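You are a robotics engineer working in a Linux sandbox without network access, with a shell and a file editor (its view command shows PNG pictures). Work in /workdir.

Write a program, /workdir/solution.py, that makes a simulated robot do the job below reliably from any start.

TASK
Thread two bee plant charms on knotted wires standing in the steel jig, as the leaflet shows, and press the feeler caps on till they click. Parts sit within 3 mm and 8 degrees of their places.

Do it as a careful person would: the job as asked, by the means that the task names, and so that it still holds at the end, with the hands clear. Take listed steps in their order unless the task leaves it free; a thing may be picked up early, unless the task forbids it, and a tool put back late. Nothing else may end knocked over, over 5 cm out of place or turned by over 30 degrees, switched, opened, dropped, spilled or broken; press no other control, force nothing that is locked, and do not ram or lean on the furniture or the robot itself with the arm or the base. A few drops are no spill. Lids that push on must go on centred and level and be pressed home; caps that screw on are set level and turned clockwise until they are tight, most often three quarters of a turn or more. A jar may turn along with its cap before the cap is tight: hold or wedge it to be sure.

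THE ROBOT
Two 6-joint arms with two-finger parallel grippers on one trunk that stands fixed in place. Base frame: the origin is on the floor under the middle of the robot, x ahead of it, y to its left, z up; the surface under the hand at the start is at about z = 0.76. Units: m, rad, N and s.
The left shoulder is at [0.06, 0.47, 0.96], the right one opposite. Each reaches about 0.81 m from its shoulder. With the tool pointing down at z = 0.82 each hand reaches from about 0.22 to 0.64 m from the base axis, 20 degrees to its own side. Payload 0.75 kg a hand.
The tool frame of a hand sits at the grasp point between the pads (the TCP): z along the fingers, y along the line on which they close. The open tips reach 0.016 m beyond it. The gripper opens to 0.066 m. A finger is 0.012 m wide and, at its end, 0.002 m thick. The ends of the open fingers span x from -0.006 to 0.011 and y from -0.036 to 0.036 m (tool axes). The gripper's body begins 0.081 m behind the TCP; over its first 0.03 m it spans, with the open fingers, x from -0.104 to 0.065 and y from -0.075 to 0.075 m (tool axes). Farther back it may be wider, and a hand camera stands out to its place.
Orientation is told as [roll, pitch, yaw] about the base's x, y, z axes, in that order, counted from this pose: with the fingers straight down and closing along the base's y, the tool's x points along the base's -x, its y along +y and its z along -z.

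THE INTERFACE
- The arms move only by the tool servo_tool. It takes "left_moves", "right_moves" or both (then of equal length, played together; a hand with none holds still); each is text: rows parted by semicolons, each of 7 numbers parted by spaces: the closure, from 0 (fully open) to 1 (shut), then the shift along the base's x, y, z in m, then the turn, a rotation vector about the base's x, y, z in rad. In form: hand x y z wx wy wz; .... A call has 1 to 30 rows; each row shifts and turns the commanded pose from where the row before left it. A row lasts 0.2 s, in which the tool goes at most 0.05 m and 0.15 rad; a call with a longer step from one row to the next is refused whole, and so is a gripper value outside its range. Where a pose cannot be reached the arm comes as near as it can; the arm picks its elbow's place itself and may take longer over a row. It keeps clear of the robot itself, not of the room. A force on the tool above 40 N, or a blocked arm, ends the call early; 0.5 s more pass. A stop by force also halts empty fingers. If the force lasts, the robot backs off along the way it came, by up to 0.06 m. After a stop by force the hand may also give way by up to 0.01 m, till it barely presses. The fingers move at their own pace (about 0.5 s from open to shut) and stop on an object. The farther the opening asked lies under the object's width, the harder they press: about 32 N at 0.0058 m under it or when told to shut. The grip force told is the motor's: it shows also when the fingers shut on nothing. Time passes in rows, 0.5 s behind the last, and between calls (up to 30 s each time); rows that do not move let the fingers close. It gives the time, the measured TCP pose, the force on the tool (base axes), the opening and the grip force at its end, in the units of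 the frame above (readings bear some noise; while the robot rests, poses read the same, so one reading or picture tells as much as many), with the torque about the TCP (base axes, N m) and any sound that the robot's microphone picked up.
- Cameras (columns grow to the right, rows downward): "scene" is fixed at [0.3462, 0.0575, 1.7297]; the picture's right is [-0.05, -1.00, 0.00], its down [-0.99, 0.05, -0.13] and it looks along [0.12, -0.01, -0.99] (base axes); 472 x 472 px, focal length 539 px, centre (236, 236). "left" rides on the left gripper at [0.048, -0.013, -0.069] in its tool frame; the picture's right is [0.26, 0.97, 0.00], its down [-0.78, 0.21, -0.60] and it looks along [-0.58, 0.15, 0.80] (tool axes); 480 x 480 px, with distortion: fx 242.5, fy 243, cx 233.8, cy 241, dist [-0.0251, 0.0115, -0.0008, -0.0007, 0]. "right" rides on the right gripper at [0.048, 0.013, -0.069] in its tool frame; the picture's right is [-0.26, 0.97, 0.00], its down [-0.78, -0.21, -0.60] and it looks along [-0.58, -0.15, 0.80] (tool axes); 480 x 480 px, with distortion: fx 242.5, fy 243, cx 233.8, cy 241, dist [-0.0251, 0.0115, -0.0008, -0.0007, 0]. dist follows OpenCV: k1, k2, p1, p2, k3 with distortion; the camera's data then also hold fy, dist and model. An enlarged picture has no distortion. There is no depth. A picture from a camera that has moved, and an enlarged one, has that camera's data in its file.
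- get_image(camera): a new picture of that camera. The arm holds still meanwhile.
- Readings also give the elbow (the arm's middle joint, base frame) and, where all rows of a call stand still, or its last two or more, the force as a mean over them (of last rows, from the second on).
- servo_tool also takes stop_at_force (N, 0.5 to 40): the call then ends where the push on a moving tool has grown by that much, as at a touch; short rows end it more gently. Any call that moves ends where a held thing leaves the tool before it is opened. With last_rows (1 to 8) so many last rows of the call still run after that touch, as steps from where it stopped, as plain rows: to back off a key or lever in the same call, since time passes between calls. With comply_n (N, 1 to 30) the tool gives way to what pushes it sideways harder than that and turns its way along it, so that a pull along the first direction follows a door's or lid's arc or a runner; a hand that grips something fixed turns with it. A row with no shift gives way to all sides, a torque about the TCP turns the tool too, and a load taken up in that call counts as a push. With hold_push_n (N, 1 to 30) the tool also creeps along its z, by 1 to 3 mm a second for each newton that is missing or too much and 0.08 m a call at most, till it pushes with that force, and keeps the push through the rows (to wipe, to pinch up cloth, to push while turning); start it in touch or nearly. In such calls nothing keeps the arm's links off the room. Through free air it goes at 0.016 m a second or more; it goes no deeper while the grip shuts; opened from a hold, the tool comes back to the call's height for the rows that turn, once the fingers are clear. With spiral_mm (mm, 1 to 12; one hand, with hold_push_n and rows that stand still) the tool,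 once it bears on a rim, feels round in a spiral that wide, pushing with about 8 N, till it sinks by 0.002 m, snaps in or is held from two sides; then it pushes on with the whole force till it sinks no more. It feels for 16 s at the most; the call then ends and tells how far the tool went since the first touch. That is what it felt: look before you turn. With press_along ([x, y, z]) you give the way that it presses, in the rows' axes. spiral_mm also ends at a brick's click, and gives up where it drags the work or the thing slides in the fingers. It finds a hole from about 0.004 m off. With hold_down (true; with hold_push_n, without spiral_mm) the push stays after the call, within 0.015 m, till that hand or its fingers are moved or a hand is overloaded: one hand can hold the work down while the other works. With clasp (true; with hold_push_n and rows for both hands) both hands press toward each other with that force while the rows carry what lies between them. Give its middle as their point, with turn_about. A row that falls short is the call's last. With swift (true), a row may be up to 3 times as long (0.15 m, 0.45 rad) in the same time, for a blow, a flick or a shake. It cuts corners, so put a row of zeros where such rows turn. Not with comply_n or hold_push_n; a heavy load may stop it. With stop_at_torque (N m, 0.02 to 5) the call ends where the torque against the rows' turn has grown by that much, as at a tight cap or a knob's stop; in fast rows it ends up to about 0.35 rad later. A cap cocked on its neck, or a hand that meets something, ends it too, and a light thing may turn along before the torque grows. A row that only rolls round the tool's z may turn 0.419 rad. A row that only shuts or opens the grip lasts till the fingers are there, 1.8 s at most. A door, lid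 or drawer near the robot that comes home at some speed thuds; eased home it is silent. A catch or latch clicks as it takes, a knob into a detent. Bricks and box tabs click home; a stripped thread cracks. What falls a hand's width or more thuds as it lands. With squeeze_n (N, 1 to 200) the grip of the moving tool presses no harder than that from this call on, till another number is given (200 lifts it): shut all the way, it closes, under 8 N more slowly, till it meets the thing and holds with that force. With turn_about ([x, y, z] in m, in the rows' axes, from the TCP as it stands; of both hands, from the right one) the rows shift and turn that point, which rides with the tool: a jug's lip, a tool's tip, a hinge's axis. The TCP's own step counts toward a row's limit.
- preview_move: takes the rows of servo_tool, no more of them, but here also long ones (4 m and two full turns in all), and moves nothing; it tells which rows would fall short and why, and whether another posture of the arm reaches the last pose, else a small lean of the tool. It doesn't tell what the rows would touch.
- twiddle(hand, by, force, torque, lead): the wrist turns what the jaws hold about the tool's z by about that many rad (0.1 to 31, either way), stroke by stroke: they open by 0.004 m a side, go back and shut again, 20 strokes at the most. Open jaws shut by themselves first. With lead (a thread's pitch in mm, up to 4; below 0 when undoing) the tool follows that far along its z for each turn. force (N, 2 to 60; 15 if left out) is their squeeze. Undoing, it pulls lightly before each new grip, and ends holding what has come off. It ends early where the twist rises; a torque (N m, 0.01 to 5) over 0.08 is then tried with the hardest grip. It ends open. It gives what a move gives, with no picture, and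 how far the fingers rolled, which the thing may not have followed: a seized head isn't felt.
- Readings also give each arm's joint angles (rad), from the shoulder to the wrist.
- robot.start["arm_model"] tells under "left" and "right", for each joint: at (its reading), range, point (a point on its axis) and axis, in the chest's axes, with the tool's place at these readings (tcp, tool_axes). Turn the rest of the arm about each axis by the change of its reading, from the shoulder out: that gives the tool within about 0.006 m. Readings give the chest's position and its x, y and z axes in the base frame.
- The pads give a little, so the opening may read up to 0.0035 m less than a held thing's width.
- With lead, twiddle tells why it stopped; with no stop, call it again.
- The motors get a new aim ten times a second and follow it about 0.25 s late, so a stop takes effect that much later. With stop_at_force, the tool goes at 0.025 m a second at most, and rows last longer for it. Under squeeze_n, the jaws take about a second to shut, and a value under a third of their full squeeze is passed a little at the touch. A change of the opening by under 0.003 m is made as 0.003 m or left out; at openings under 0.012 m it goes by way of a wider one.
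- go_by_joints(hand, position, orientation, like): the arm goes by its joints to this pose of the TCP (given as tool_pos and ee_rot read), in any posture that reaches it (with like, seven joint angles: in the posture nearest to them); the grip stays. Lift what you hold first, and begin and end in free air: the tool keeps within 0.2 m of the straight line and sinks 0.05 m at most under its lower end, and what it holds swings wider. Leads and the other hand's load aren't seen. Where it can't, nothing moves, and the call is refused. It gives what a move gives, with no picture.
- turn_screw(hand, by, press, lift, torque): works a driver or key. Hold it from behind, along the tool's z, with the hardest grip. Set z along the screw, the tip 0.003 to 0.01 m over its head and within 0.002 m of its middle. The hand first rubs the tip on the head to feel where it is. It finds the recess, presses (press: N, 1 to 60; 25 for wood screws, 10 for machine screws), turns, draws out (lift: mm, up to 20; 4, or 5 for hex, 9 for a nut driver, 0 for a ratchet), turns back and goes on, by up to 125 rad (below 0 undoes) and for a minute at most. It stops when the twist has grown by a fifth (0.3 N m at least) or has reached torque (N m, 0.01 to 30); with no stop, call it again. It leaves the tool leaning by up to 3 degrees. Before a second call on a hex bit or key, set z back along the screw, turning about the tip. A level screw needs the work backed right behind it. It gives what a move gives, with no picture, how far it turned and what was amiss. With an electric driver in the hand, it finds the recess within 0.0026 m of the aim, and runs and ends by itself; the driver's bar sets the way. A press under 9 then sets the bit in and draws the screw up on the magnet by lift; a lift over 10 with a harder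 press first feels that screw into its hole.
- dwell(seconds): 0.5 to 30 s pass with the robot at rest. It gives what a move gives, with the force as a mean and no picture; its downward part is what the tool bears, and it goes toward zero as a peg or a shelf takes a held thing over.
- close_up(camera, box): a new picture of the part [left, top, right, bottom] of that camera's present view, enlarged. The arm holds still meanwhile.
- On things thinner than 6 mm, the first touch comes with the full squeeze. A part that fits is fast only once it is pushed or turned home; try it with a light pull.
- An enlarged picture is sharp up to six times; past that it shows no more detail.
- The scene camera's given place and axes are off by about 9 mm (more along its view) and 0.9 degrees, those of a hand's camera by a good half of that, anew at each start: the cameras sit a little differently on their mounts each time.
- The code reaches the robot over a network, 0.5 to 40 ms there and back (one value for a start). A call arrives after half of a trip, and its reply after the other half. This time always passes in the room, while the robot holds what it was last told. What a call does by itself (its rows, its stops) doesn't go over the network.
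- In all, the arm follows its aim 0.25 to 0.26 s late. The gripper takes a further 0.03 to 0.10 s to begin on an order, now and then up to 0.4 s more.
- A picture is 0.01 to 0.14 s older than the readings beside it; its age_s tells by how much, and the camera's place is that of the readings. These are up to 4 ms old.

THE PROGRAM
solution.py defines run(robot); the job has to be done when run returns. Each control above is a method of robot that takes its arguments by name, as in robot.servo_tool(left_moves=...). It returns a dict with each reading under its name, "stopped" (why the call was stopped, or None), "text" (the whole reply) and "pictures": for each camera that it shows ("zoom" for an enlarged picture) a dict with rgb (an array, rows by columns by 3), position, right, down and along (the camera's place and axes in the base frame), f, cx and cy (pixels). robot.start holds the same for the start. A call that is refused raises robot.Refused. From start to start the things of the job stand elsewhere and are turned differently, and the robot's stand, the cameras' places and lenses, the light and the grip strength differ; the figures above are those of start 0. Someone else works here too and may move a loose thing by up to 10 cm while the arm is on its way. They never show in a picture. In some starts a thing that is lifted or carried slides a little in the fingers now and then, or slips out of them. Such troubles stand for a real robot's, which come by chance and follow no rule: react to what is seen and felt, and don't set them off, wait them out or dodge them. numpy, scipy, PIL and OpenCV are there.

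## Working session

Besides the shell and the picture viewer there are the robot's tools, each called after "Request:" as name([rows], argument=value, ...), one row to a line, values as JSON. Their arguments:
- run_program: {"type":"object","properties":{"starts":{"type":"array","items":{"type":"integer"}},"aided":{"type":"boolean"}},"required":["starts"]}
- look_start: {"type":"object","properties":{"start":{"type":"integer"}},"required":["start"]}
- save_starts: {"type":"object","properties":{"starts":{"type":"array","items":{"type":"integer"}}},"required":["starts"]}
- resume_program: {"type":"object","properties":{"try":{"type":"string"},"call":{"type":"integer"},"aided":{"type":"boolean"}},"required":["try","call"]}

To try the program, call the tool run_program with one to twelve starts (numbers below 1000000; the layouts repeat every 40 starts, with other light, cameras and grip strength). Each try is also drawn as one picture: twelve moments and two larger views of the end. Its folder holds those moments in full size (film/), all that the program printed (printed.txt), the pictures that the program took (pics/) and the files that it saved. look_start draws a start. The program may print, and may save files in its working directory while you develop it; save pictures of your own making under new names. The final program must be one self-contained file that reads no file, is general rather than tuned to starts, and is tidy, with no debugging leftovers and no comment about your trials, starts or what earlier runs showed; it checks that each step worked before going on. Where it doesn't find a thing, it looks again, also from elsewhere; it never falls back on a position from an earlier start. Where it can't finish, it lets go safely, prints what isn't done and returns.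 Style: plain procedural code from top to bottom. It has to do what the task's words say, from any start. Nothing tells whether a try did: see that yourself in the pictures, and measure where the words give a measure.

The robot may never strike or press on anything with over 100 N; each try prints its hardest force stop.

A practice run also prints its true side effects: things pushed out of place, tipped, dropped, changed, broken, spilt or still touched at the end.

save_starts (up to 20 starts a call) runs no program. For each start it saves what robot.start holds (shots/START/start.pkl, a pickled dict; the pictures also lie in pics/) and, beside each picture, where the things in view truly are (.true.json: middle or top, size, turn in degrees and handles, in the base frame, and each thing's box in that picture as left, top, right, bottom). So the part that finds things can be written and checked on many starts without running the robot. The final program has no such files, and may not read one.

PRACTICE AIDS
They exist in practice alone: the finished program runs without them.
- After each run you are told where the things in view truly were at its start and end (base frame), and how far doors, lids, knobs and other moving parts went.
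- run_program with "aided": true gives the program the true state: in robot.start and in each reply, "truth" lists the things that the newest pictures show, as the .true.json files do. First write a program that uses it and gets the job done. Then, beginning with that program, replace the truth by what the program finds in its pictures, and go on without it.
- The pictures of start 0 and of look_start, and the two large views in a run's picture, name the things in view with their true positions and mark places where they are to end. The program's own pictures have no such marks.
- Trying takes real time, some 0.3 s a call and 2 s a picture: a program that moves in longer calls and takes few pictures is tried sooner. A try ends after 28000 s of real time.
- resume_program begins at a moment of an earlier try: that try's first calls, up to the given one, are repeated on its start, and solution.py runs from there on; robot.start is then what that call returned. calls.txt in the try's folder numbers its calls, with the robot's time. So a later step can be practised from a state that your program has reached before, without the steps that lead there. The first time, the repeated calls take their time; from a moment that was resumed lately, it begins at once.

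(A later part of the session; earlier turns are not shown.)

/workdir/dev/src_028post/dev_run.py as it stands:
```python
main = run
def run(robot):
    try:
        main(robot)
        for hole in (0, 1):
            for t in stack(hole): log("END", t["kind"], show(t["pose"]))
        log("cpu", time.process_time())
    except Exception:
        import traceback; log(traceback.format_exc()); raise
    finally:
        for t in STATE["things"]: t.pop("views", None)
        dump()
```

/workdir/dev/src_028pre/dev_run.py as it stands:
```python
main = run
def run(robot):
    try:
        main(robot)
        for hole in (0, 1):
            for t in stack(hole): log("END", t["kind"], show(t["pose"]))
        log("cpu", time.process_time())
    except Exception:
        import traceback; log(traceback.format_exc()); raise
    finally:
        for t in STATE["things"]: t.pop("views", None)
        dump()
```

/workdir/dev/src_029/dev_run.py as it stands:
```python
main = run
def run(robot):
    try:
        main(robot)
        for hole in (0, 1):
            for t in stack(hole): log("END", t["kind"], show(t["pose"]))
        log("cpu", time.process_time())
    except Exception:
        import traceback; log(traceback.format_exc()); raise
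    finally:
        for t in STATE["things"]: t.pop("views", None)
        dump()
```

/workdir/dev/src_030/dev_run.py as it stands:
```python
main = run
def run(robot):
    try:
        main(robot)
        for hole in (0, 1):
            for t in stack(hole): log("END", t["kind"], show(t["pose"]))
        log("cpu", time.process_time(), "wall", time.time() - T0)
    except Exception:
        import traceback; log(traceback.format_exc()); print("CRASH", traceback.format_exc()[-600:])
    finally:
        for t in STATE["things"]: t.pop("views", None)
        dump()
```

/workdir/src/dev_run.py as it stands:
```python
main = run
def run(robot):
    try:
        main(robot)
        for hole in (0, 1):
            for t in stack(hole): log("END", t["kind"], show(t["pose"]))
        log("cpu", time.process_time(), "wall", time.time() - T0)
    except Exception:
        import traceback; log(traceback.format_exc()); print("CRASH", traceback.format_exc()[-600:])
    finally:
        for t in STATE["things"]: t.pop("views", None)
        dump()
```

Request:
resume_program(try="030_start20", call=1318, aided=true)

```text
start 20: the program ran to its end; ended at 3272 s after 477 calls; force stops 0; side effects: none; picture: runs/031_start20/film.png
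truly, at the start (base frame, m): knotted twin wire middle [0.548, 0.046, 0.832], turned -90.0 degrees; tail bead middle [0.445, 0.055, 0.78], turned -90.0 degrees; striped body bead middle [0.402, -0.257, 0.771], turned 12.0 degrees; collar bead middle [0.445, 0.105, 0.779], turned -90.0 degrees; eyelet with wings middle [0.415, 0.19, 0.769], turned 112.0 degrees; eyed head bead middle [0.435, -0.247, 0.776], turned 34.0 degrees; knotted twin wire middle [0.548, -0.146, 0.832], turned -90.0 degrees; tail bead middle [0.445, -0.155, 0.78], turned -90.0 degrees; striped body bead middle [0.483, 0.058, 0.777], turned -159.0 degrees; collar bead middle [0.445, -0.205, 0.779], turned -90.0 degrees; eyelet with wings middle [0.535, -0.268, 0.766], turned -128.0 degrees; eyed head bead middle [0.626, -0.086, 0.766], turned -158.0 degrees; feeler cap middle [0.354, -0.022, 0.764], turned -44.0 degrees; feeler cap middle [0.413, -0.065, 0.774], turned 18.0 degrees; threading jig middle [0.505, -0.05, 0.784], turned -90.0 degrees; pin board middle [0.495, -0.05, 0.777], turned -90.0 degrees
truly, at the end (base frame, m): knotted twin wire middle [0.504, -0.016, 0.834], turned 152.0 degrees; tail bead middle [0.504, -0.017, 0.833], turned 157.0 degrees; striped body bead middle [0.503, -0.087, 0.848], turned 19.0 degrees; collar bead middle [0.504, -0.016, 0.863], turned 179.0 degrees; eyelet with wings middle [0.504, -0.017, 0.874], turned 85.0 degrees; eyed head bead middle [0.503, -0.088, 0.881], turned -90.0 degrees; knotted twin wire middle [0.503, -0.087, 0.834], turned -95.0 degrees; tail bead middle [0.503, -0.087, 0.833], turned -98.0 degrees; striped body bead middle [0.504, -0.017, 0.848], turned 67.0 degrees; collar bead middle [0.503, -0.087, 0.863], turned -86.0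 degrees; eyelet with wings middle [0.503, -0.087, 0.874], turned -90.0 degrees; eyed head bead middle [0.504, -0.017, 0.881], turned -98.0 degrees; feeler cap middle [0.502, -0.088, 0.9], turned 91.0 degrees; feeler cap middle [0.503, -0.017, 0.9], turned 86.0 degrees; vise jaw middle [0.329, 0.47, 0.824], slid to 0.01 (shut 0.0, open 0.03); vise crank middle [0.278, 0.47, 0.792], turned to 900.0 degrees (shut 0.0, open 2690.0)
truly, parts that move: pliers handle turns from 0 (shut) to 34 (open) degrees: 0 at the start, 0 to 0 on the way, 0 at the end; tool drawer slides from 0 (shut) to 320 (open) mm: 0 at the start, 0 to 0 on the way, 0 at the end; pliers handle turns from 0 (shut) to 23 (open) degrees: 22.6 at the start, 22.6 to 22.6 on the way, 22.6 at the end; vise jaw slides from 0 (shut) to 30 (open) mm: 10 at the start, 10 to 10 on the way, 10 at the end; vise crank turns from 0 (shut) to 2690 (open) degrees: 900 at the start, 900 to 900 on the way, 900 at the end
Both charms are threaded and their caps have clicked on.
```

```bash
cd /workdir; grep -E "LEAN|TRUTH|reseat|stood|inspect|regripped|  shut|  jig|CRASH|Error" runs/031_start20/log.txt | sed 's/  */ /g; s/\[ /[/g; s/ \]/]/g' | cut -c1-520
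```

```text
2404.7 v4 jig [8.35 -0.95 0.6] yaw -0.1 tilt 0.0 [0.8 0.7 0.89 0.83] 620
2404.7 v4 LEAN 0 [3.59 -1.4 0.] 3.86 [-0.11 0.1 -0.05 -0.13 -0.04 -0.03 0.2 -0.02] [12. 32.65 134.16] yaw 2.4 tilt 1.3
2404.7 v4 LEAN 1 [-2.78 0.36 0.] 2.81 [-0.34 -0.11 -0.14 -0.21 -0.28 -0.14 0.02 0.05] [5.51 -35.59 134.17] yaw -179.2 tilt 1.3
2445.7 v8 jig [8.81 -1.06 0.68] yaw -0.1 tilt 0.0 [0.78 0.83 0.88 0.81] 660
2445.7 v8 LEAN 0 [3.35 -1.33 0.] 3.61 [0.02 0.04 0.05 -0.12 -0.05 -0. 0.1 0.01] [12.25 32.61 134.22] yaw 2.3 tilt 2.0
2445.7 v8 LEAN 1 [-2.57 0.9 0.] 2.72 [-0.14 0.13 0.04 -0.25 -0.06 -0.2 0.09 -0.03] [6.16 -35.16 134.34] yaw -179.4 tilt 1.1
2482.3 v12 jig [7.98 -0.73 0.98] yaw -0.2 tilt 0.0 [0.8 0.81 0.86 0.81] 670
2482.3 v12 LEAN 0 [3.47 -1.11 0.] 3.64 [-0.12 -0.12 -0.08 -0.06 -0.19 -0.06 -0.01 -0.08] [11.55 33.16 134.44] yaw 2.8 tilt 2.1
2482.3 v12 LEAN 1 [-2. 0.41 0.] 2.04 [-0.16 -0.41 -0.14 -0.34 -0.28 -0.37 0.23 -0.04] [5.88 -35.32 134.63] yaw -178.9 tilt 2.4
2490.8 v12 TRUTH [('knotted t', [0.505, -0.016, 0.834], 159.0, 2), ('eyelet wi', [0.507, -0.017, 0.874], 89.0, 2), ('eyed head', [0.501, -0.085, 0.881], -90.0, 1), ('knotted t', [0.503, -0.085, 0.834], -96.0, 1), ('eyelet wi', [0.502, -0.085, 0.874], -90.0, 1), ('eyed head', [0.507, -0.017, 0.881], -93.0, 2), ('feeler ca', [0.501, -0.085, 0.9], 91.0, 1), ('feeler ca', [0.507, -0.017, 0.9], 92.0, 2)]
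2490.8 v12 reseat cap stands 3.6 mm aside 0.6041280902327244
2532.4 v15 shut 10.1 33.0
2532.4 v16 regripped [12.04 32.67 134.8] yaw 5.1 tilt 3.2 [12.27 32.82 134.86]
2542.1 v16 stood [-1.97 0.61 -0.13] [-0.95 0.3 -0.]
2568.0 v18 inspect cap [12.47 33.43 134.68] yaw -2.1 tilt 1.1 0.87 [0.87 0.85] 124 [42. 0. 6. 9. 7. 8. 26. 26.] [0. inf]
2576.9 v20 inspect wings [11.8 33.96 111.96] yaw -5.6 tilt 1.2 0.88 [0.91 0.82] 169 [12. 0. 7. 1. 4. 43. 39. 34. 30.] [0. inf]
2586.9 v22 inspect head [11.45 33.34 121.86] yaw -7.9 tilt 1.9 0.83 [0.86 0.78] 149 [41. 0. 10. 21. 35.] [42. 61.]
2609.6 v26 jig [8.95 -1.03 0.33] yaw 0.1 tilt 0.0 [0.79 0.68 0.84 0.9] 635
2609.6 v26 LEAN 1 [-3.06 0.8 0.] 3.16 [-0.52 0.17 0.45 -0.25 -0.26 0.02 -0.01 0.07] [5.93 -35.23 134.08] yaw -178.9 tilt 0.5
2609.6 v26 LEAN 0 [3.13 -1.13 0.] 3.33 [-0.07 0.2 0.3 -0.17 -0.01 0.16 0.17 0.16] [12.04 32.84 134.18] yaw -2.1 tilt 2.3
2621.0 v26 TRUTH [('knotted t', [0.505, -0.016, 0.834], 154.0, 2), ('eyelet wi', [0.506, -0.016, 0.874], 84.0, 2), ('eyed head', [0.501, -0.085, 0.881], -90.0, 1), ('knotted t', [0.503, -0.085, 0.834], -96.0, 1), ('eyelet wi', [0.502, -0.085, 0.874], -90.0, 1), ('eyed head', [0.507, -0.016, 0.881], -98.0, 2), ('feeler ca', [0.501, -0.085, 0.9], 91.0, 1), ('feeler ca', [0.507, -0.016, 0.9], 88.0, 2)]
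2621.0 v26 reseat cap stands 3.2 mm aside 0.5408163265308146
2645.7 v28 shut 10.1 33.3
2645.7 v29 regripped [6.54 -35.24 134.19] yaw 179.8 tilt 1.5 [6.03 -35.45 134.]
2655.8 v29 stood [4.6 -1.09 -0.18] [0.97 -0.25 -0.]
2684.4 v31 inspect cap [11.27 -34.11 134.65] yaw 1.3 tilt 0.8 0.87 [0.86 0.86] 121 [42. 0. 6. 8. 5. 8. 25. 26.] [0. inf]
2696.6 v33 inspect wings [10.58 -34.55 111.76] yaw 1.3 tilt 0.9 0.91 [0.92 0.88] 190 [9. 0. 0. 0. 0. 44. 41. 50. 45.] [0. inf]
2707.3 v35 inspect head [11.01 -34.85 121.36] yaw 1.0 tilt 1.5 0.86 [0.88 0.82] 162 [42. 0. 19. 36. 23.] [42. 62.]
2742.2 v39 jig [8.62 -1.37 0.52] yaw -0.2 tilt 0.0 [0.85 0.87 0.83 0.89] 693
2742.2 v39 LEAN 0 [2.81 -0.94 0.] 2.96 [0.11 -0.07 0.32 -0.13 0.11 -0.01 0.06 -0.1] [11.58 32.69 134.26] yaw -2.3 tilt 2.1
2742.2 v39 LEAN 1 [1.99 1.41 0.] 2.43 [-0.11 -0.13 0.48 -0.03 0. -0.09 -0.11 -0.1] [10.46 -34.97 134.35] yaw 1.7 tilt 0.3
2753.5 v39 TRUTH [('knotted t', [0.505, -0.016, 0.834], 154.0, 2), ('eyelet wi', [0.506, -0.017, 0.874], 86.0, 2), ('eyed head', [0.506, -0.085, 0.881], -89.0, 1), ('knotted t', [0.505, -0.085, 0.834], -95.0, 1), ('eyelet wi', [0.506, -0.085, 0.874], -90.0, 1), ('eyed head', [0.507, -0.017, 0.881], -96.0, 2), ('feeler ca', [0.506, -0.085, 0.9], 91.0, 1), ('feeler ca', [0.507, -0.017, 0.9], 88.0, 2)]
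2753.5 v39 reseat cap stands 3.0 mm aside 0.6452372803068557
2779.7 v41 shut 10.1 33.3
2779.7 v42 regripped [11.97 32.96 134.98] yaw -4.0 tilt 1.1 [11.95 33.12 134.95]
2791.4 v42 stood [-2.99 1.29 -0.21] [-0.95 0.32 -0.]
2825.7 v44 inspect cap [9.57 37.04 134.97] yaw -178.2 tilt 1.7 0.87 [0.84 0.89] 127 [44. 0. 6. 9. 8. 8. 25. 26.] [0. inf]
2839.6 v46 inspect wings [9.17 36.51 112.05] yaw 0.6 tilt 2.0 0.87 [0.9 0.81] 193 [18. 0. 10. 5. 3. 44. 39. 38. 35.] [0. inf]
2849.0 v48 inspect head [8.68 37.06 122.] yaw -2.4 tilt 2.0 0.79 [0.82 0.74] 148 [45. 0. 13. 16. 32.] [42. 56.]
2869.0 v52 jig [8.79 -1.12 0.3] yaw -0.0 tilt 0.0 [0.8 0.68 0.78 0.89] 607
2869.0 v52 LEAN 1 [2.03 1.64 0.] 2.61 [-0.5 -0.02 0.27 -0.2 -0.23 0.02 -0.12 -0.] [10.81 -34.48 134.06] yaw 1.1 tilt 1.4
2869.0 v52 LEAN 0 [-0.07 3.19 0.] 3.19 [-0.16 0.09 0.18 -0.25 0.01 0.34 0.1 -0.15] [8.72 37.07 133.98] yaw -178.1 tilt 1.8
2880.8 v52 TRUTH [('knotted t', [0.504, -0.014, 0.834], 158.0, 2), ('eyelet wi', [0.504, -0.013, 0.874], 91.0, 2), ('eyed head', [0.506, -0.085, 0.881], -89.0, 1), ('knotted t', [0.505, -0.085, 0.834], -95.0, 1), ('eyelet wi', [0.506, -0.084, 0.874], -90.0, 1), ('eyed head', [0.504, -0.013, 0.881], -92.0, 2), ('feeler ca', [0.506, -0.084, 0.9], 91.0, 1), ('feeler ca', [0.504, -0.012, 0.9], 92.0, 2)]
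2880.8 v52 reseat cap stands 2.6 mm aside 0.5408163265308146
2907.1 v54 shut 10.1 33.7
2907.1 v55 regripped [11.15 -33.8 134.32] yaw 1.1 tilt 1.6 [11.04 -34.01 134.43]
2913.2 v55 stood [-3.48 -2.36 0.11] [-0.78 -0.63 -0.]
2944.0 v57 inspect cap [11.47 -35.04 134.47] yaw 1.8 tilt 1.0 0.87 [0.87 0.86] 124 [43. 0. 5. 9. 7. 8. 26. 26.] [0. inf]
2960.1 v59 inspect wings [11.03 -35.22 111.59] yaw 0.8 tilt 0.7 0.9 [0.91 0.86] 170 [11. 0. 0. 0. 3. 36. 34. 44. 41.] [0. inf]
2973.5 v61 inspect head [11.34 -35.22 121.69] yaw 2.1 tilt 1.3 0.79 [0.86 0.69] 133 [46. 0. 15. 25. 13.] [34. 48.]
3010.9 v65 jig [8.46 -1.02 0.95] yaw -0.2 tilt 0.0 [0.8 0.87 0.81 0.88] 677
3010.9 v65 LEAN 0 [-0.78 3.12 0.] 3.22 [0.07 -0.3 0.42 -0.06 0.1 -0.07 0.2 -0.2] [7.81 37.1 134.77] yaw -178.7 tilt 2.6
3010.9 v65 LEAN 1 [2.5 0.91 0.] 2.66 [0. 0. 0.35 -0.01 0.02 0.09 0.16 -0.07] [10.83 -35.11 134.88] yaw 1.2 tilt 0.9
3022.8 v65 TRUTH [('knotted t', [0.504, -0.014, 0.834], 158.0, 2), ('eyelet wi', [0.503, -0.013, 0.874], 90.0, 2), ('eyed head', [0.506, -0.086, 0.881], -89.0, 1), ('knotted t', [0.505, -0.086, 0.834], -95.0, 1), ('eyelet wi', [0.506, -0.085, 0.874], -89.0, 1), ('eyed head', [0.503, -0.013, 0.881], -92.0, 2), ('feeler ca', [0.506, -0.086, 0.9], 92.0, 1), ('feeler ca', [0.503, -0.012, 0.9], 92.0, 2)]
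3022.8 v65 reseat cap stands 3.2 mm aside 0.6452372803068557
3048.5 v67 shut 10.1 32.5
3048.5 v68 regripped [8.55 35.87 135.23] yaw -174.5 tilt 0.9 [8.5 36.69 135.06]
3056.4 v68 stood [0.42 -4.99 1.95] [0.24 -0.97 -0.]
3081.3 v70 inspect cap [8.94 32.95 134.7] yaw 176.0 tilt 0.6 0.87 [0.86 0.85] 125 [42. 0. 6. 9. 8. 9. 26. 25.] [0. inf]
3093.4 v72 inspect wings [9.53 33.54 111.96] yaw 174.5 tilt 0.4 0.88 [0.88 0.88] 176 [16. 0. 5. 4. 2. 33. 31. 45. 42.] [0. inf]
3103.8 v74 inspect head [9.86 33.79 121.95] yaw -7.6 tilt 0.8 0.83 [0.89 0.75] 166 [47. 0. 15. 34. 23.] [48. 68.]
3134.8 v78 jig [9.03 -1.15 1.] yaw -0.3 tilt 0.0 [0.8 0.77 0.9 0.81] 699
3134.8 v78 LEAN 1 [2.37 0.88 0.] 2.53 [0.12 -0.36 -0.32 0.1 0.01 -0.02 0.11 -0.11] [11.24 -35.28 134.68] yaw 1.7 tilt 0.5
3134.8 v78 LEAN 0 [-0.54 -0.69 0.] 0.88 [0.26 -0.38 -0.33 0.27 0.14 0.05 0.26 -0.16] [8.64 33.16 134.75] yaw 174.9 tilt 1.3
3142.6 v78 TRUTH [('knotted t', [0.504, -0.016, 0.834], 152.0, 0), ('eyelet wi', [0.504, -0.017, 0.874], 85.0, 0), ('eyed head', [0.506, -0.086, 0.881], -89.0, 1), ('knotted t', [0.505, -0.085, 0.834], -95.0, 1), ('eyelet wi', [0.506, -0.085, 0.874], -89.0, 1), ('eyed head', [0.504, -0.017, 0.881], -98.0, 0), ('feeler ca', [0.506, -0.085, 0.9], 92.0, 1), ('feeler ca', [0.504, -0.017, 0.9], 86.0, 0)]
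3142.6 v78 reseat cap stands 2.5 mm aside 0.5408163265308146
3168.2 v80 shut 10.1 33.1
3168.2 v81 regripped [10.94 -34.77 134.41] yaw 1.2 tilt 1.3 [11.01 -34.93 134.39]
3174.0 v81 stood [-2.07 -1.39 -0.29] [-0.94 -0.35 -0.]
3205.9 v83 inspect cap [7.78 -37.37 134.71] yaw -179.3 tilt 1.2 0.87 [0.86 0.86] 125 [42. 0. 5. 9. 8. 8. 27. 26.] [0. inf]
3216.3 v85 inspect wings [8.37 -37.14 111.92] yaw 0.6 tilt 1.3 0.88 [0.91 0.83] 202 [16. 0. 9. 5. 3. 39. 39. 47. 42.] [0. inf]
3225.6 v87 inspect head [8.67 -38.21 121.14] yaw 0.4 tilt 0.5 0.81 [0.89 0.7] 156 [39. 0. 14. 24. 34.] [44. 66.]
3258.7 v91 jig [8.78 -1.36 1.14] yaw -0.2 tilt 0.0 [0.81 0.79 0.83 0.78] 610
3258.7 v91 LEAN 0 [-0.55 -1.02 0.] 1.16 [-0.3 -0.25 0.39 -0.22 -0.24 -0.14 0.13 0.03] [8.36 32.62 134.59] yaw 176.3 tilt 0.6
3258.7 v91 LEAN 1 [-1.06 -1.93 0.] 2.2 [-0.23 -0.59 0.29 -0.17 -0.08 -0.37 0.13 -0.16] [7.59 -38.29 134.62] yaw -179.0 tilt 2.0
3272.5 v91 TRUTH [('knotted t', [0.504, -0.016, 0.834], 152.0, 0), ('eyelet wi', [0.504, -0.017, 0.874], 85.0, 0), ('eyed head', [0.503, -0.088, 0.881], -90.0, 1), ('knotted t', [0.503, -0.087, 0.834], -95.0, 1), ('eyelet wi', [0.503, -0.087, 0.874], -90.0, 1), ('eyed head', [0.504, -0.017, 0.881], -98.0, 0), ('feeler ca', [0.502, -0.088, 0.9], 91.0, 1), ('feeler ca', [0.503, -0.017, 0.9], 86.0, 0)]
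```

```bash
cd /workdir; ls; ls runs | tail -15; wc -l src/*; cat build.sh
```

```text
__pycache__
build.sh
dev
pics
runs
shots
solution.py
src
start0
029_start8
029_start9
030_start20
030_start21
030_start22
030_start23
030_start24
030_start25
030_start26
030_start27
030_start28
030_start29
030_start30
030_start31
031_start20
   328 src/10_base.py
   180 src/15_room.py
   308 src/20_camera.py
   145 src/25_shapes.py
   307 src/30_fit.py
   245 src/35_survey.py
   196 src/40_grips.py
   274 src/50_handle.py
   117 src/52_board.py
   269 src/55_thread.py
   188 src/60_run.py
    32 src/dev_hooks.py
    12 src/dev_run.py
  2601 total
#!/bin/bash
# build.sh exp.py : dev build with hooks ; build.sh : dev build of whole ; build.sh final : stripped
cd /workdir
if [ "$1" = final ]; then cat src/[0-9]*.py | grep -v '#DEV$' > solution.py
elif [ -n "$1" ]; then cat src/[0-9]*.py src/dev_hooks.py "$@" > solution.py
else cat src/[0-9]*.py src/dev_hooks.py src/dev_run.py > solution.py; fi
cat src/[0-9]*.py src/dev_hooks.py > dev/lib.py
python -m py_compile solution.py
```

```bash
cd /workdir; cat src/60_run.py
```

```text
# ---------------------------------------------------------------- the job

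NAMES = dict(wire="wire", tail="tail bead", body="body bead", collar="collar bead", wings="pair of wings", head="head bead", cap="feeler cap")
AWKWARD = 3.5  # the cost from which a grip is too narrow or strained to count on


def prepare():
    """Calibrates both arms on the board and finds the parts. False if the board isn't seen well enough."""
    views = calibrate_arms()
    if not views:
        return False
    for side in (1, -1):
        for kind, place in (("wire", [*BLOCKS[0], 133.3]), ("tail", [-50, 105, 20.3]), ("collar", [-50, 155, 19.5])):
            STATE["things"].append(dict(kind=kind, pose=shift(np.multiply(place, [1, side, 1])), doubt=2))
    survey(views, [])
    for kind in missing():
        find_parts(kind)
    return True


def cost_when_due(thing):
    """The cost of taking a loose part at its step, when the wires stand in the jig with the earlier parts on them."""
    earlier = ORDER[:ORDER.index(thing["kind"])]
    stacks = [dict(kind=kind, pose=seat(kind, hole)) for kind in earlier for hole in (0, 1)]
    return least_pick_cost(thing, stacks + [other for other in all_but(thing) if other["kind"] not in earlier])


def outlook(thing):
    """The least cost of taking a loose part now, when the first wire has gone to the jig, or at its own step."""
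    stages = [all_but(thing)]
    for wire in parts("wire") if len(parts("wire")) == 2 else ():
        stages += [[other for other in stages[0] if other is not wire] + [dict(kind="wire", pose=seat("wire", hole))] for hole in (0, 1)]
    return min([cost_when_due(thing)] + [least_pick_cost(thing, others) for others in stages])


def slide_cost(thing, way):
    """The outlook for a part after the board has slid along a way, with a surcharge for what its rim would shove."""
    things = STATE["things"]
    copies = STATE["things"] = [dict(other) for other in things]
    shift_world(shift(-way))
    (copy,) = (copy for copy, other in zip(copies, things) if other is thing)
    cost = min(outlook(copy), 10) - 0.12 * min(rim_gap(copy["kind"], copy["pose"]), 20)
    cost += sum(other["shoved"] * dict(body=0.06, cap=0.08).get(other["kind"], 0.03) for other in copies)
    STATE["things"] = []
    shift_world(shift(way))
    STATE["things"] = things
    return cost


def slide_away(thing):
    """Slides the board if that makes a part on it or beside it much easier to take. True if it has."""
    if rim_gap(thing["kind"], thing["pose"]) > 35:
        return False
    options = sorted(((slide_cost(thing, way) + 0.3 * block_grip(hand, way)[0], hand, way) for hand, way in slides()), key=lambda option: option[0])
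    as_is = slide_cost(thing, np.zeros(3))
    log("slides", thing["kind"], [(round(option[0], 1), option[2][:2].round()) for option in options], round(as_is, 1))  #DEV
    return any(slide_board(hand, way) for cost, hand, way in options[:4] if cost < as_is - 1)


def fetch_hemmed_in():
    """Moves those loose parts into the open that would be out of reach once both wires stand in the jig before them."""
    for kind in ("body", "wings", "head", "cap"):
        for attempt in range(6):
            for thing in find_parts(kind):
                if thing.get("judged") is not thing["pose"]:
                    thing.update(judged=thing["pose"], hemmed=thing["pose"][0, 3] > -BOARD[0] and cost_when_due(thing) > AWKWARD, stuck=False)
            hemmed = [thing for thing in parts(kind) if thing["hemmed"] and not thing["stuck"]]
            if not hemmed:
                break
            thing = hemmed[0]
            picks = {hand: pick_cost(hand, thing, all_but(thing)) for hand in HANDS}
            cost, hand, number = best_pick(picks, dict.fromkeys(HANDS, 0))
            log("HEMMED", kind, show(thing["pose"]), cost)  #DEV
            if cost > AWKWARD + attempt / 2 and slide_away(thing):
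                continue
            later = cost > AWKWARD and outlook(thing) < min(cost - 1, AWKWARD + 2)
            if not later and cost > AWKWARD + 2 + attempt and push_free(thing):
                continue
            if later or not np.isfinite(cost):
                thing["stuck"] = True
            elif take(hand, thing, picks, number):
                study(hand, thing)
                if ARM[hand]["held"] and not lay_down(hand, int(hand == "right")):
                    return False
    for thing in STATE["things"]:
        thing["stuck"] = False
    return True


def hindrance(wire, hole):
    """How hard the parts that are still hemmed in would be to take with this wire standing at this hole."""
    after = all_but(wire) + [dict(kind="wire", pose=seat("wire", hole))]
    return sum(min(least_pick_cost(thing, [other for other in after if other is not thing]), 10)
               for thing in STATE["things"] if thing.get("hemmed"))


def choose_next(kind, plans):
    """Which loose part of a kind goes to which hole next: cost, hand, grip's number, part, hole, and all grips' costs."""
    options = []
    for thing in parts(kind):
        picks = {hand: pick_cost(hand, thing, all_but(thing)) for hand in HANDS}
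        for hole in open_holes(kind):
            if hole not in plans:
                plans[hole] = {hand: np.minimum(costs, 30) for hand, costs in plan_relays(thing, hole)["from_grip"].items()}
            options.append((*best_pick(picks, plans[hole]), thing, hole, picks))

    def total(option):
        rest = [other[0] for other in options if other[3] is not option[3] and other[4] != option[4]]
        extra = hindrance(option[3], option[4]) if kind == "wire" and rest else 0
        return 1.05 * min(option[0], 40) + min(rest + [20]) + extra

    log("options", [(round(option[0], 1), option[1], option[3]["pose"][:2, 3].round(), option[4]) for option in options])  #DEV
    return min(options, key=total)


def deliver(hand, thing, hole, limit):
    """Threads a part that was just taken up, unless the way that it is held costs more than a limit."""
    for _ in range(6 if thing["kind"] == "wire" else 2):
        if ARM[hand]["held"] and study(hand, thing):
            (cost,), (turn,) = thread_cost(hand, thing, hole, present_grip(thing), 1.5)
            log("direct", cost)  #DEV
            if cost > limit or thread(hand, thing, hole, turn):
                break
            STATE["in_vain"].setdefault((thing["kind"], hand, hole), []).append(thing["grip"])


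def add_part(kind):
    """Gets one more part of a kind to its place. False if it can't."""
    done, plans = len(parts(kind, True)), {}
    for attempt in range(12):
        if not find_parts(kind) or len(parts(kind, True)) > done:
            break
        cost, hand, number, thing, hole, picks = choose_next(kind, plans)
        excess = best_pick(picks, dict.fromkeys(HANDS, 0))[0] - AWKWARD - attempt / 2
        if kind != "wire" and ((excess > 0 and slide_away(thing)) or (excess > 2 and push_free(thing))):
            continue
        if not np.isfinite(cost):
            thing["doubt"] = 2
        elif take(hand, thing, picks, number):
            deliver(hand, thing, hole, 4 + attempt + 9 * (kind == "wire"))
            if len(parts(kind, True)) > done or (ARM[hand]["held"] and (kind == "wire" or not lay_down(hand, hole))):
                break
            plans = {}
    return len(parts(kind, True)) > done


def assemble():
    """The leaflet's steps in their order, each for both charms. Ends early at a step that can't be done."""
    for kind in ORDER:
        for _ in range(4):
            if len(parts(kind, True)) < 2:
                log("=====", kind, len(parts(kind, True)), round(time.process_time()), "wall", round(time.time() - T0))  #DEV
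                if (kind == "wire" and not fetch_hemmed_in()) or not add_part(kind):
                    return
                set_right()
        if len(parts(kind, True)) < 2:
            return
        if kind in ("head", "cap"):
            look_over(stack(0) + stack(1))
            set_right(finished=kind == "cap")


def stand_back():
    """Sets down what a hand still holds and takes both hands clear."""
    for hand in HANDS:
        if ARM[hand]["held"]:
            lay_down(hand, 0)
    for hand in HANDS * 2:
        park(hand)


def report():
    faults = ["%d of 2 are in place: %s" % (len(parts(kind, True)), NAMES[kind]) for kind in ORDER if len(parts(kind, True)) < 2]
    faults += ["a %s %s" % (NAMES[thing["kind"]], fault) for thing in stack(0) + stack(1) if (fault := fault_of(thing, 8, 3, 3))]
    print("Not done: " + "; ".join(faults) if faults else "Both charms are threaded and their caps have clicked on.")


def run(robot):
    wake(robot)
    try:
        if prepare():
            assemble()
        else:
            print("The board was not seen well enough to start.")
    except robot.Refused as refusal:
        print("The robot refused a call:", refusal)
    stand_back()
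    report()
```

```bash
cd /workdir; cat src/55_thread.py
```

```text
# ---------------------------------------------------------------- threading and pressing

REST = 1.7  # how far a cap stands aside when its wire's foot is in the middle of the jig's hole, which has some play


def mouth_of(kind):
    """The point of a part that goes first: the wire's lower end, or the mouth of a bead's hole."""
    return (-WIRE if kind == "wire" else PROFILES[kind][0][0]) * UP


def entrance(hole):
    """Where the next part goes in: the top of the wire, or else the hole of the jig."""
    return stack(hole)[0]["pose"][:3, 3] if stack(hole) else carry(STATE["jig"], [0, HOLES[hole], JIG_TOP])


def over(thing, hole, turn, height):
    """The tool pose that holds a part upright with its mouth at a height over the entrance."""
    pose = frame(seat(thing["kind"], hole, turn)[:3, :3], entrance(hole) + height * UP - mouth_of(thing["kind"]))
    return pose @ inverse(thing["grip"])


def watch(hand, thing, hole, turn):
    """Brings the free hand's camera to where it sees the entrance from across the holding hand's line of sight."""
    def dislike(sides):
        level = unit(sides[:, :2])
        wires_in_line = np.exp(-(level @ STATE["jig"][:2, 0] / 0.3) ** 2)
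        return 3 * (level @ own) ** 2 + 2 * sides[:, 2] ** 2 + (1 if into_jig else 8) * wires_in_line

    at, lowest = entrance(hole), SEATS[thing["kind"]] + DROPS[thing["kind"]] + mouth_of(thing["kind"])[2] - entrance(hole)[2]
    postures = [joints_for(hand, over(thing, hole, turn, height)) for height in np.linspace(lowest, 20, 4)[:3]]
    ARM[hand]["sweep"] = [joints for joints in postures if not np.isnan(joints[0])]
    own, into_jig = unit((camera_pose(hand)[:3, 3] - at)[:2]), thing["kind"] == "wire"
    marks = at + np.outer([1, 4, 10, 20, 30, 45] if into_jig else [-12, -6, -3, 0, 3, 10, 17, 22], UP)
    placed = place_camera(OTHER[hand], marks, 50, (120, 330), (10, 55) if into_jig else (-10, 50), dislike, [thing])
    ARM[hand]["sweep"] = []
    return placed


def locate_entrance(hole, views, reach):
    """Finds the jig, or the wire at a hole, in views that are taken as exact. False if one of them doesn't show it."""
    views, standing = [dict(view, slack=0.1) for view in views], stack(hole)
    if not standing:
        fit = fit_jig(views, reach)
        if shown_by_all(fit, 20):
            STATE["jig"] = fit["pose"]
        return shown_by_all(fit, 20)
    seen = False
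    if standing[-1]["kind"] in ("wings", "head"):
        fit = refit(standing[-1], views, reach, 0.05)
        if shown_by_all(fit, 12):
            STATE["jig"] = shift((fit["pose"][2, 3] - standing[-1]["pose"][2, 3]) * UP) @ STATE["jig"]
            lean_through(hole, fit["pose"][:3, 3])
            seen, reach = True, 1.2
    fit = fit_wire(standing[0], views, reach)
    if shown_by_all(fit, 8):
        lean_through(hole, fit["pose"][:3, 3])
    return seen or shown_by_all(fit, 8)


def measure(hand, thing, hole, reach):
    """Looks with both hands whether the held part has slid, and where the entrance is. False if that isn't seen."""
    if not ARM[hand]["held"]:
        return False
    kind, span = thing["kind"], watching_span(thing) + 25 * (thing["kind"] == "wire")
    at = (entrance(hole) + middle_of(thing)) / 2 - 6 * UP
    views = [look(hand, at, span, 0.02), aligned(look(OTHER[hand], at, span), hand, thing)]
    kept = refine(kind, thing["pose"], views, (1e-3,) * 3 + (0.02,) * 3, [thing], (0.8, 0.5, 0.35, 0.35))
    fit = refit(thing, views, 2.5, 0.15)
    log("  kept", kept["scores"], round(kept["evidence"]), kept["offsets"][1])  #DEV
    if believed(fit, 20) and fit["evidence"] > 1.15 * kept["evidence"] + 3:
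        log("  SLID")  #DEV
        regard_as(hand, fit["pose"])
    else:
        fit = kept
    if fit["scores"][1] > SURE:
        views[1] = moved_view(views[1], fit["offsets"][1], at)
    return locate_entrance(hole, views, reach) and fit["score"] > 0.5


def enter(hand, thing, hole, turn):
    """Brings the held part's mouth down through the entrance, anew each time that it comes to bear on something.

    Where the pictures leave the entry in doubt, it counts once the part has gone deep enough twice.
    """
    mouth, was_deep = mouth_of(thing["kind"]), False
    for attempt in range(4):
        if not measure(hand, thing, hole, 6):
            break
        straight(hand, over(thing, hole, turn, 14))
        glide(hand, carry(thing["grip"], mouth), entrance(hole) + 6 * UP, 3, 1.5, -UP)
        if measure(hand, thing, hole, 3):
            aside = spin(2, RNG.uniform(0, 7))[:3, 0] * 0.5 * (attempt > 1)
            glide(hand, carry(thing["grip"], mouth), entrance(hole) + aside - 5 * UP, 2.5, 1.2, -UP)
            seen = measure(hand, thing, hole, 4)
            place = carry(thing["pose"], mouth) - entrance(hole)
            log("  in", seen, place, STATE["reply"][hand + "_force"])  #DEV
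            deep = place[2] < -2.8 and length(place[:2]) < 1.8
            if clicked() or (deep and (seen or was_deep)):
                return True
            was_deep = deep
        height = (carry(thing["pose"], mouth) - entrance(hole))[2]
        move_off(hand, (18 - height) * UP, max(6 - height, 3))
    return False


def clicked():
    return "snap" in STATE["heard"] or "click" in STATE["heard"]


def press(hand, tip, lowest):
    """Presses a tool point straight down, ever harder, until there is a click or it has come down to a height."""
    arm, start = ARM[hand], carry(tool_pose(hand), tip)
    for _ in range(16):
        place, per_joint = tip_slopes(hand, tip)
        log("   press", place, STATE["reply"][hand + "_force"], STATE["heard"])  #DEV
        if clicked() or place[2] < lowest or STATE["reply"][hand + "_force"][2] > 28:
            break
        back = arm["base"][:3, :3].T @ (start - place) * [0.6, 0.6, 0]
        aim = arm["aim"] + per_joint @ (-2.2 * UP) / STIFFNESS + np.linalg.solve(jacobian(hand, arm["aim"]), np.r_[0, 0, 0, back])
        if not send_aims(hand, np.linspace(arm["aim"], aim, 3)[1:]):
            break
    relax(hand)


def set_home(hand, thing, hole, turn, drop):
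    """Takes a held part that is on its wire down to a height over its seat, or presses it on if it is a cap, and lets go."""
    rest, mouth = seat(thing["kind"], hole, turn), mouth_of(thing["kind"])
    if thing["kind"] != "cap":
        glide(hand, carry(thing["grip"], mouth), carry(rest, mouth) + drop * UP, 5, 1.2)
    elif hole not in STATE["capped"]:
        press(hand, thing["grip"][:3, 3], SEATS["cap"] - 7)
        STATE["capped"] += [hole] * clicked()
    log("  home", show(thing["pose"]), STATE["reply"][hand + "_force"])  #DEV
    let_go(hand, shift((rest[2, 3] - thing["pose"][2, 3]) * UP) @ thing["pose"])


def thread(hand, thing, hole, turn):
    """Threads the held part at a hole, or stands a wire in it. False if the part stays in the hand or isn't there afterwards."""
    STATE["heard"] = ""
    log("thread", thing["kind"], hand, hole, round(np.degrees(turn)), "tool z", over(thing, hole, turn, 20)[:3, 2], "x", over(thing, hole, turn, 20)[:3, 0])  #DEV
    if not (park(OTHER[hand]) and travel(hand, joints_for(hand, over(thing, hole, turn, 20))) and ARM[hand]["held"]):
        return False
    if any(watch(hand, thing, hole, turn) and enter(hand, thing, hole, turn) for _ in range(2) if ARM[hand]["held"]):
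        set_home(hand, thing, hole, turn, DROPS[thing["kind"]])
    STATE["jig"] = shift(-STATE["jig"][2, 3] * UP) @ STATE["jig"]
    lean_through(hole, entrance(hole))
    if not ARM[hand]["held"] and seen_in_place(thing, hole):
        return True
    find_jig()
    if ARM[hand]["held"]:
        return False
    placed = seen_in_place(thing, hole)
    if not placed:
        forget(thing)
    return placed


def wrong_turn(thing):
    """How far a threaded part is turned about the wire from the nearest turn that the leaflet shows."""
    period = 2 * np.pi if thing["kind"] == "head" else np.pi
    return 0 if thing["kind"] in ROUND else (yaw_of(inverse(STATE["jig"]) @ thing["pose"]) + period / 2) % period - period / 2


def fault_of(thing, turn, height, aside):
    """What is wrong with a threaded part, given how many degrees and mm it may be off; None if nothing is."""
    high, lean = thing["pose"][2, 3] - SEATS[thing["kind"]], length(thing.get("aside", [0]))
    if thing["kind"] == "cap" and thing["hole"] not in STATE["capped"]:
        return "has not clicked"
    if abs(np.degrees(wrong_turn(thing))) > turn:
        return "is turned by %.0f degrees" % np.degrees(wrong_turn(thing))
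    if high > height:
        return "sits %.1f mm too high" % high
    return "stands %.1f mm aside" % lean if lean > aside else None


def righted(thing):
    """The pose of a threaded part when it is turned right, or as far toward that as one grip allows."""
    return nudged(thing["pose"], np.r_[-np.clip(wrong_turn(thing), -0.7, 0.7) * UP, 0, 0, 0])


def righting_cost(hand, thing, costs, grips, openings):
    """For each grip on a threaded part, the cost of shutting the fingers, turning it right and going up from there."""
    usable, found = np.isfinite(costs) & GRIPS[thing["kind"]]["free"], np.full(len(costs), np.inf)
    things = surroundings([other for other in all_but(thing) if other is not stack(thing["hole"])[0]])
    stages = ((thing["pose"], GRIPS[thing["kind"]]["width"], (0,), (-0.3, 2)), (righted(thing), openings, lifts_of(thing), (0.4, 7)))
    found[usable] = sum(np.minimum(reach_cost(hand, pose @ inverse(grips[usable]), widths[usable], things, lifts, need), 6)
                        for pose, widths, lifts, need in stages)
    return found


def stand_up(hand, cap, place):
    """Draws a held cap from the place where it leant to just past the upright, where its wire then rests in the jig's hole."""
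    heading = -unit(cap["aside"])
    glide(hand, cap["grip"][:3, 3], place - cap.pop("aside") + REST * heading + 0.4 * UP, 1.6, 0.4, heading)
    log("  stood", cap["pose"][:3, 3] - place, heading)  #DEV


def reseat(thing):
    """Takes hold of a threaded part again, sets it right and looks at it."""
    picks = {hand: pick_cost(hand, thing, all_but(thing)) for hand in HANDS}
    cost, hand, number = best_pick(picks, {hand: righting_cost(hand, thing, *picks[hand]) for hand in HANDS})
    STATE["heard"] = ""
    log("reseat", thing["kind"], fault_of(thing, 5, 2.3, 2.5), cost)  #DEV
    if np.isfinite(cost) and grasp(hand, thing, picks, number):
        place = thing["pose"][:3, 3]
        views, rolls = [own_view(hand, thing)], np.arange(-3, 4) * 0.2  # a part may roll between the closing fingers
        fits = [refit(thing, views, 1, 0.05, thing["pose"] @ spin(2, roll)) for roll in rolls]
        fit = fits[np.argmax([fit["evidence"] for fit in fits] - 10.0 * (rolls != 0))]
        if believed(fit, 20):
            regard_as(hand, fit["pose"])
        log("  regripped", show(thing["pose"]), place)  #DEV
        turn = yaw_of(inverse(STATE["jig"]) @ thing["pose"]) - wrong_turn(thing)
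        if abs(np.degrees(wrong_turn(thing))) > 2.5:
            straight(hand, righted(thing) @ inverse(thing["grip"]), 3)
        if "aside" in thing:
            stand_up(hand, thing, place)
        set_home(hand, thing, thing["hole"], turn, 0.3)
    STATE["things"] = all_but(thing) + [thing]
    thing["doubt"] = 2
    if not inspect(thing) and thing is stack(thing["hole"])[-1]:
        forget(thing)


def look_at_leans():
    """Notes how far each cap stands aside of its hole, by pictures that show the caps together with the jig."""
    both, views = dict(kind="jig", pose=STATE["jig"] @ shift(50 * UP), doubt=15), []
    for hand in HANDS:
        park(OTHER[hand])
        for _ in range(2):
            views += look_from_elsewhere(hand, both, eyes_of(views), (15, 40), np.zeros(3), 175)
    for cap in parts("cap", True):
        cap.pop("aside", None)
    if len(views) < 2 or not believed(jig := fit_jig(views, 6), 100):
        return
    views = [dict(moved_view(view, offset, jig["pose"][:3, 3]), slack=0.3) for view, offset in zip(views, jig["offsets"])]
    for cap in parts("cap", True):
        if believed(fit := refit(cap, views, 4, 0.05), 60):
            cap["aside"] = (fit["pose"][:3, 3] - carry(jig["pose"], [0, HOLES[cap["hole"]], 0])) * [1, 1, 0]
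            log("LEAN", cap["hole"], cap["aside"], round(length(cap["aside"]), 2), fit["offsets"].ravel(), show(fit["pose"]))  #DEV


def worst_fault(aside):
    """The threaded part that is to be set right first, or None. A cap turns the whole charm along, and wings turn the head."""
    for kind in ("cap", *ORDER[:-1]):
        for thing in parts(kind, True):
            if fault_of(thing, 5.5 if kind != "cap" and thing is stack(thing["hole"])[-1] else 6.8, 2.3, aside):
                return thing
    return None


def look_over(things):
    """Looks anew at those of some threaded parts whose turn matters."""
    for thing in things:
        if thing["kind"] not in ROUND:
            thing["doubt"] = 1
            inspect(thing)


def set_right(finished=False):
    """Corrects threaded parts that sit too high, are turned or have not clicked, and finished charms that lean too far."""
    for attempt in range(12 if finished else 8):
        if finished:
            look_at_leans()
        if not (thing := worst_fault(2.6 if attempt < 7 else np.inf)):
            break
        reseat(thing)
        look_over(other for other in stack(thing["hole"]) if other is not thing)
```

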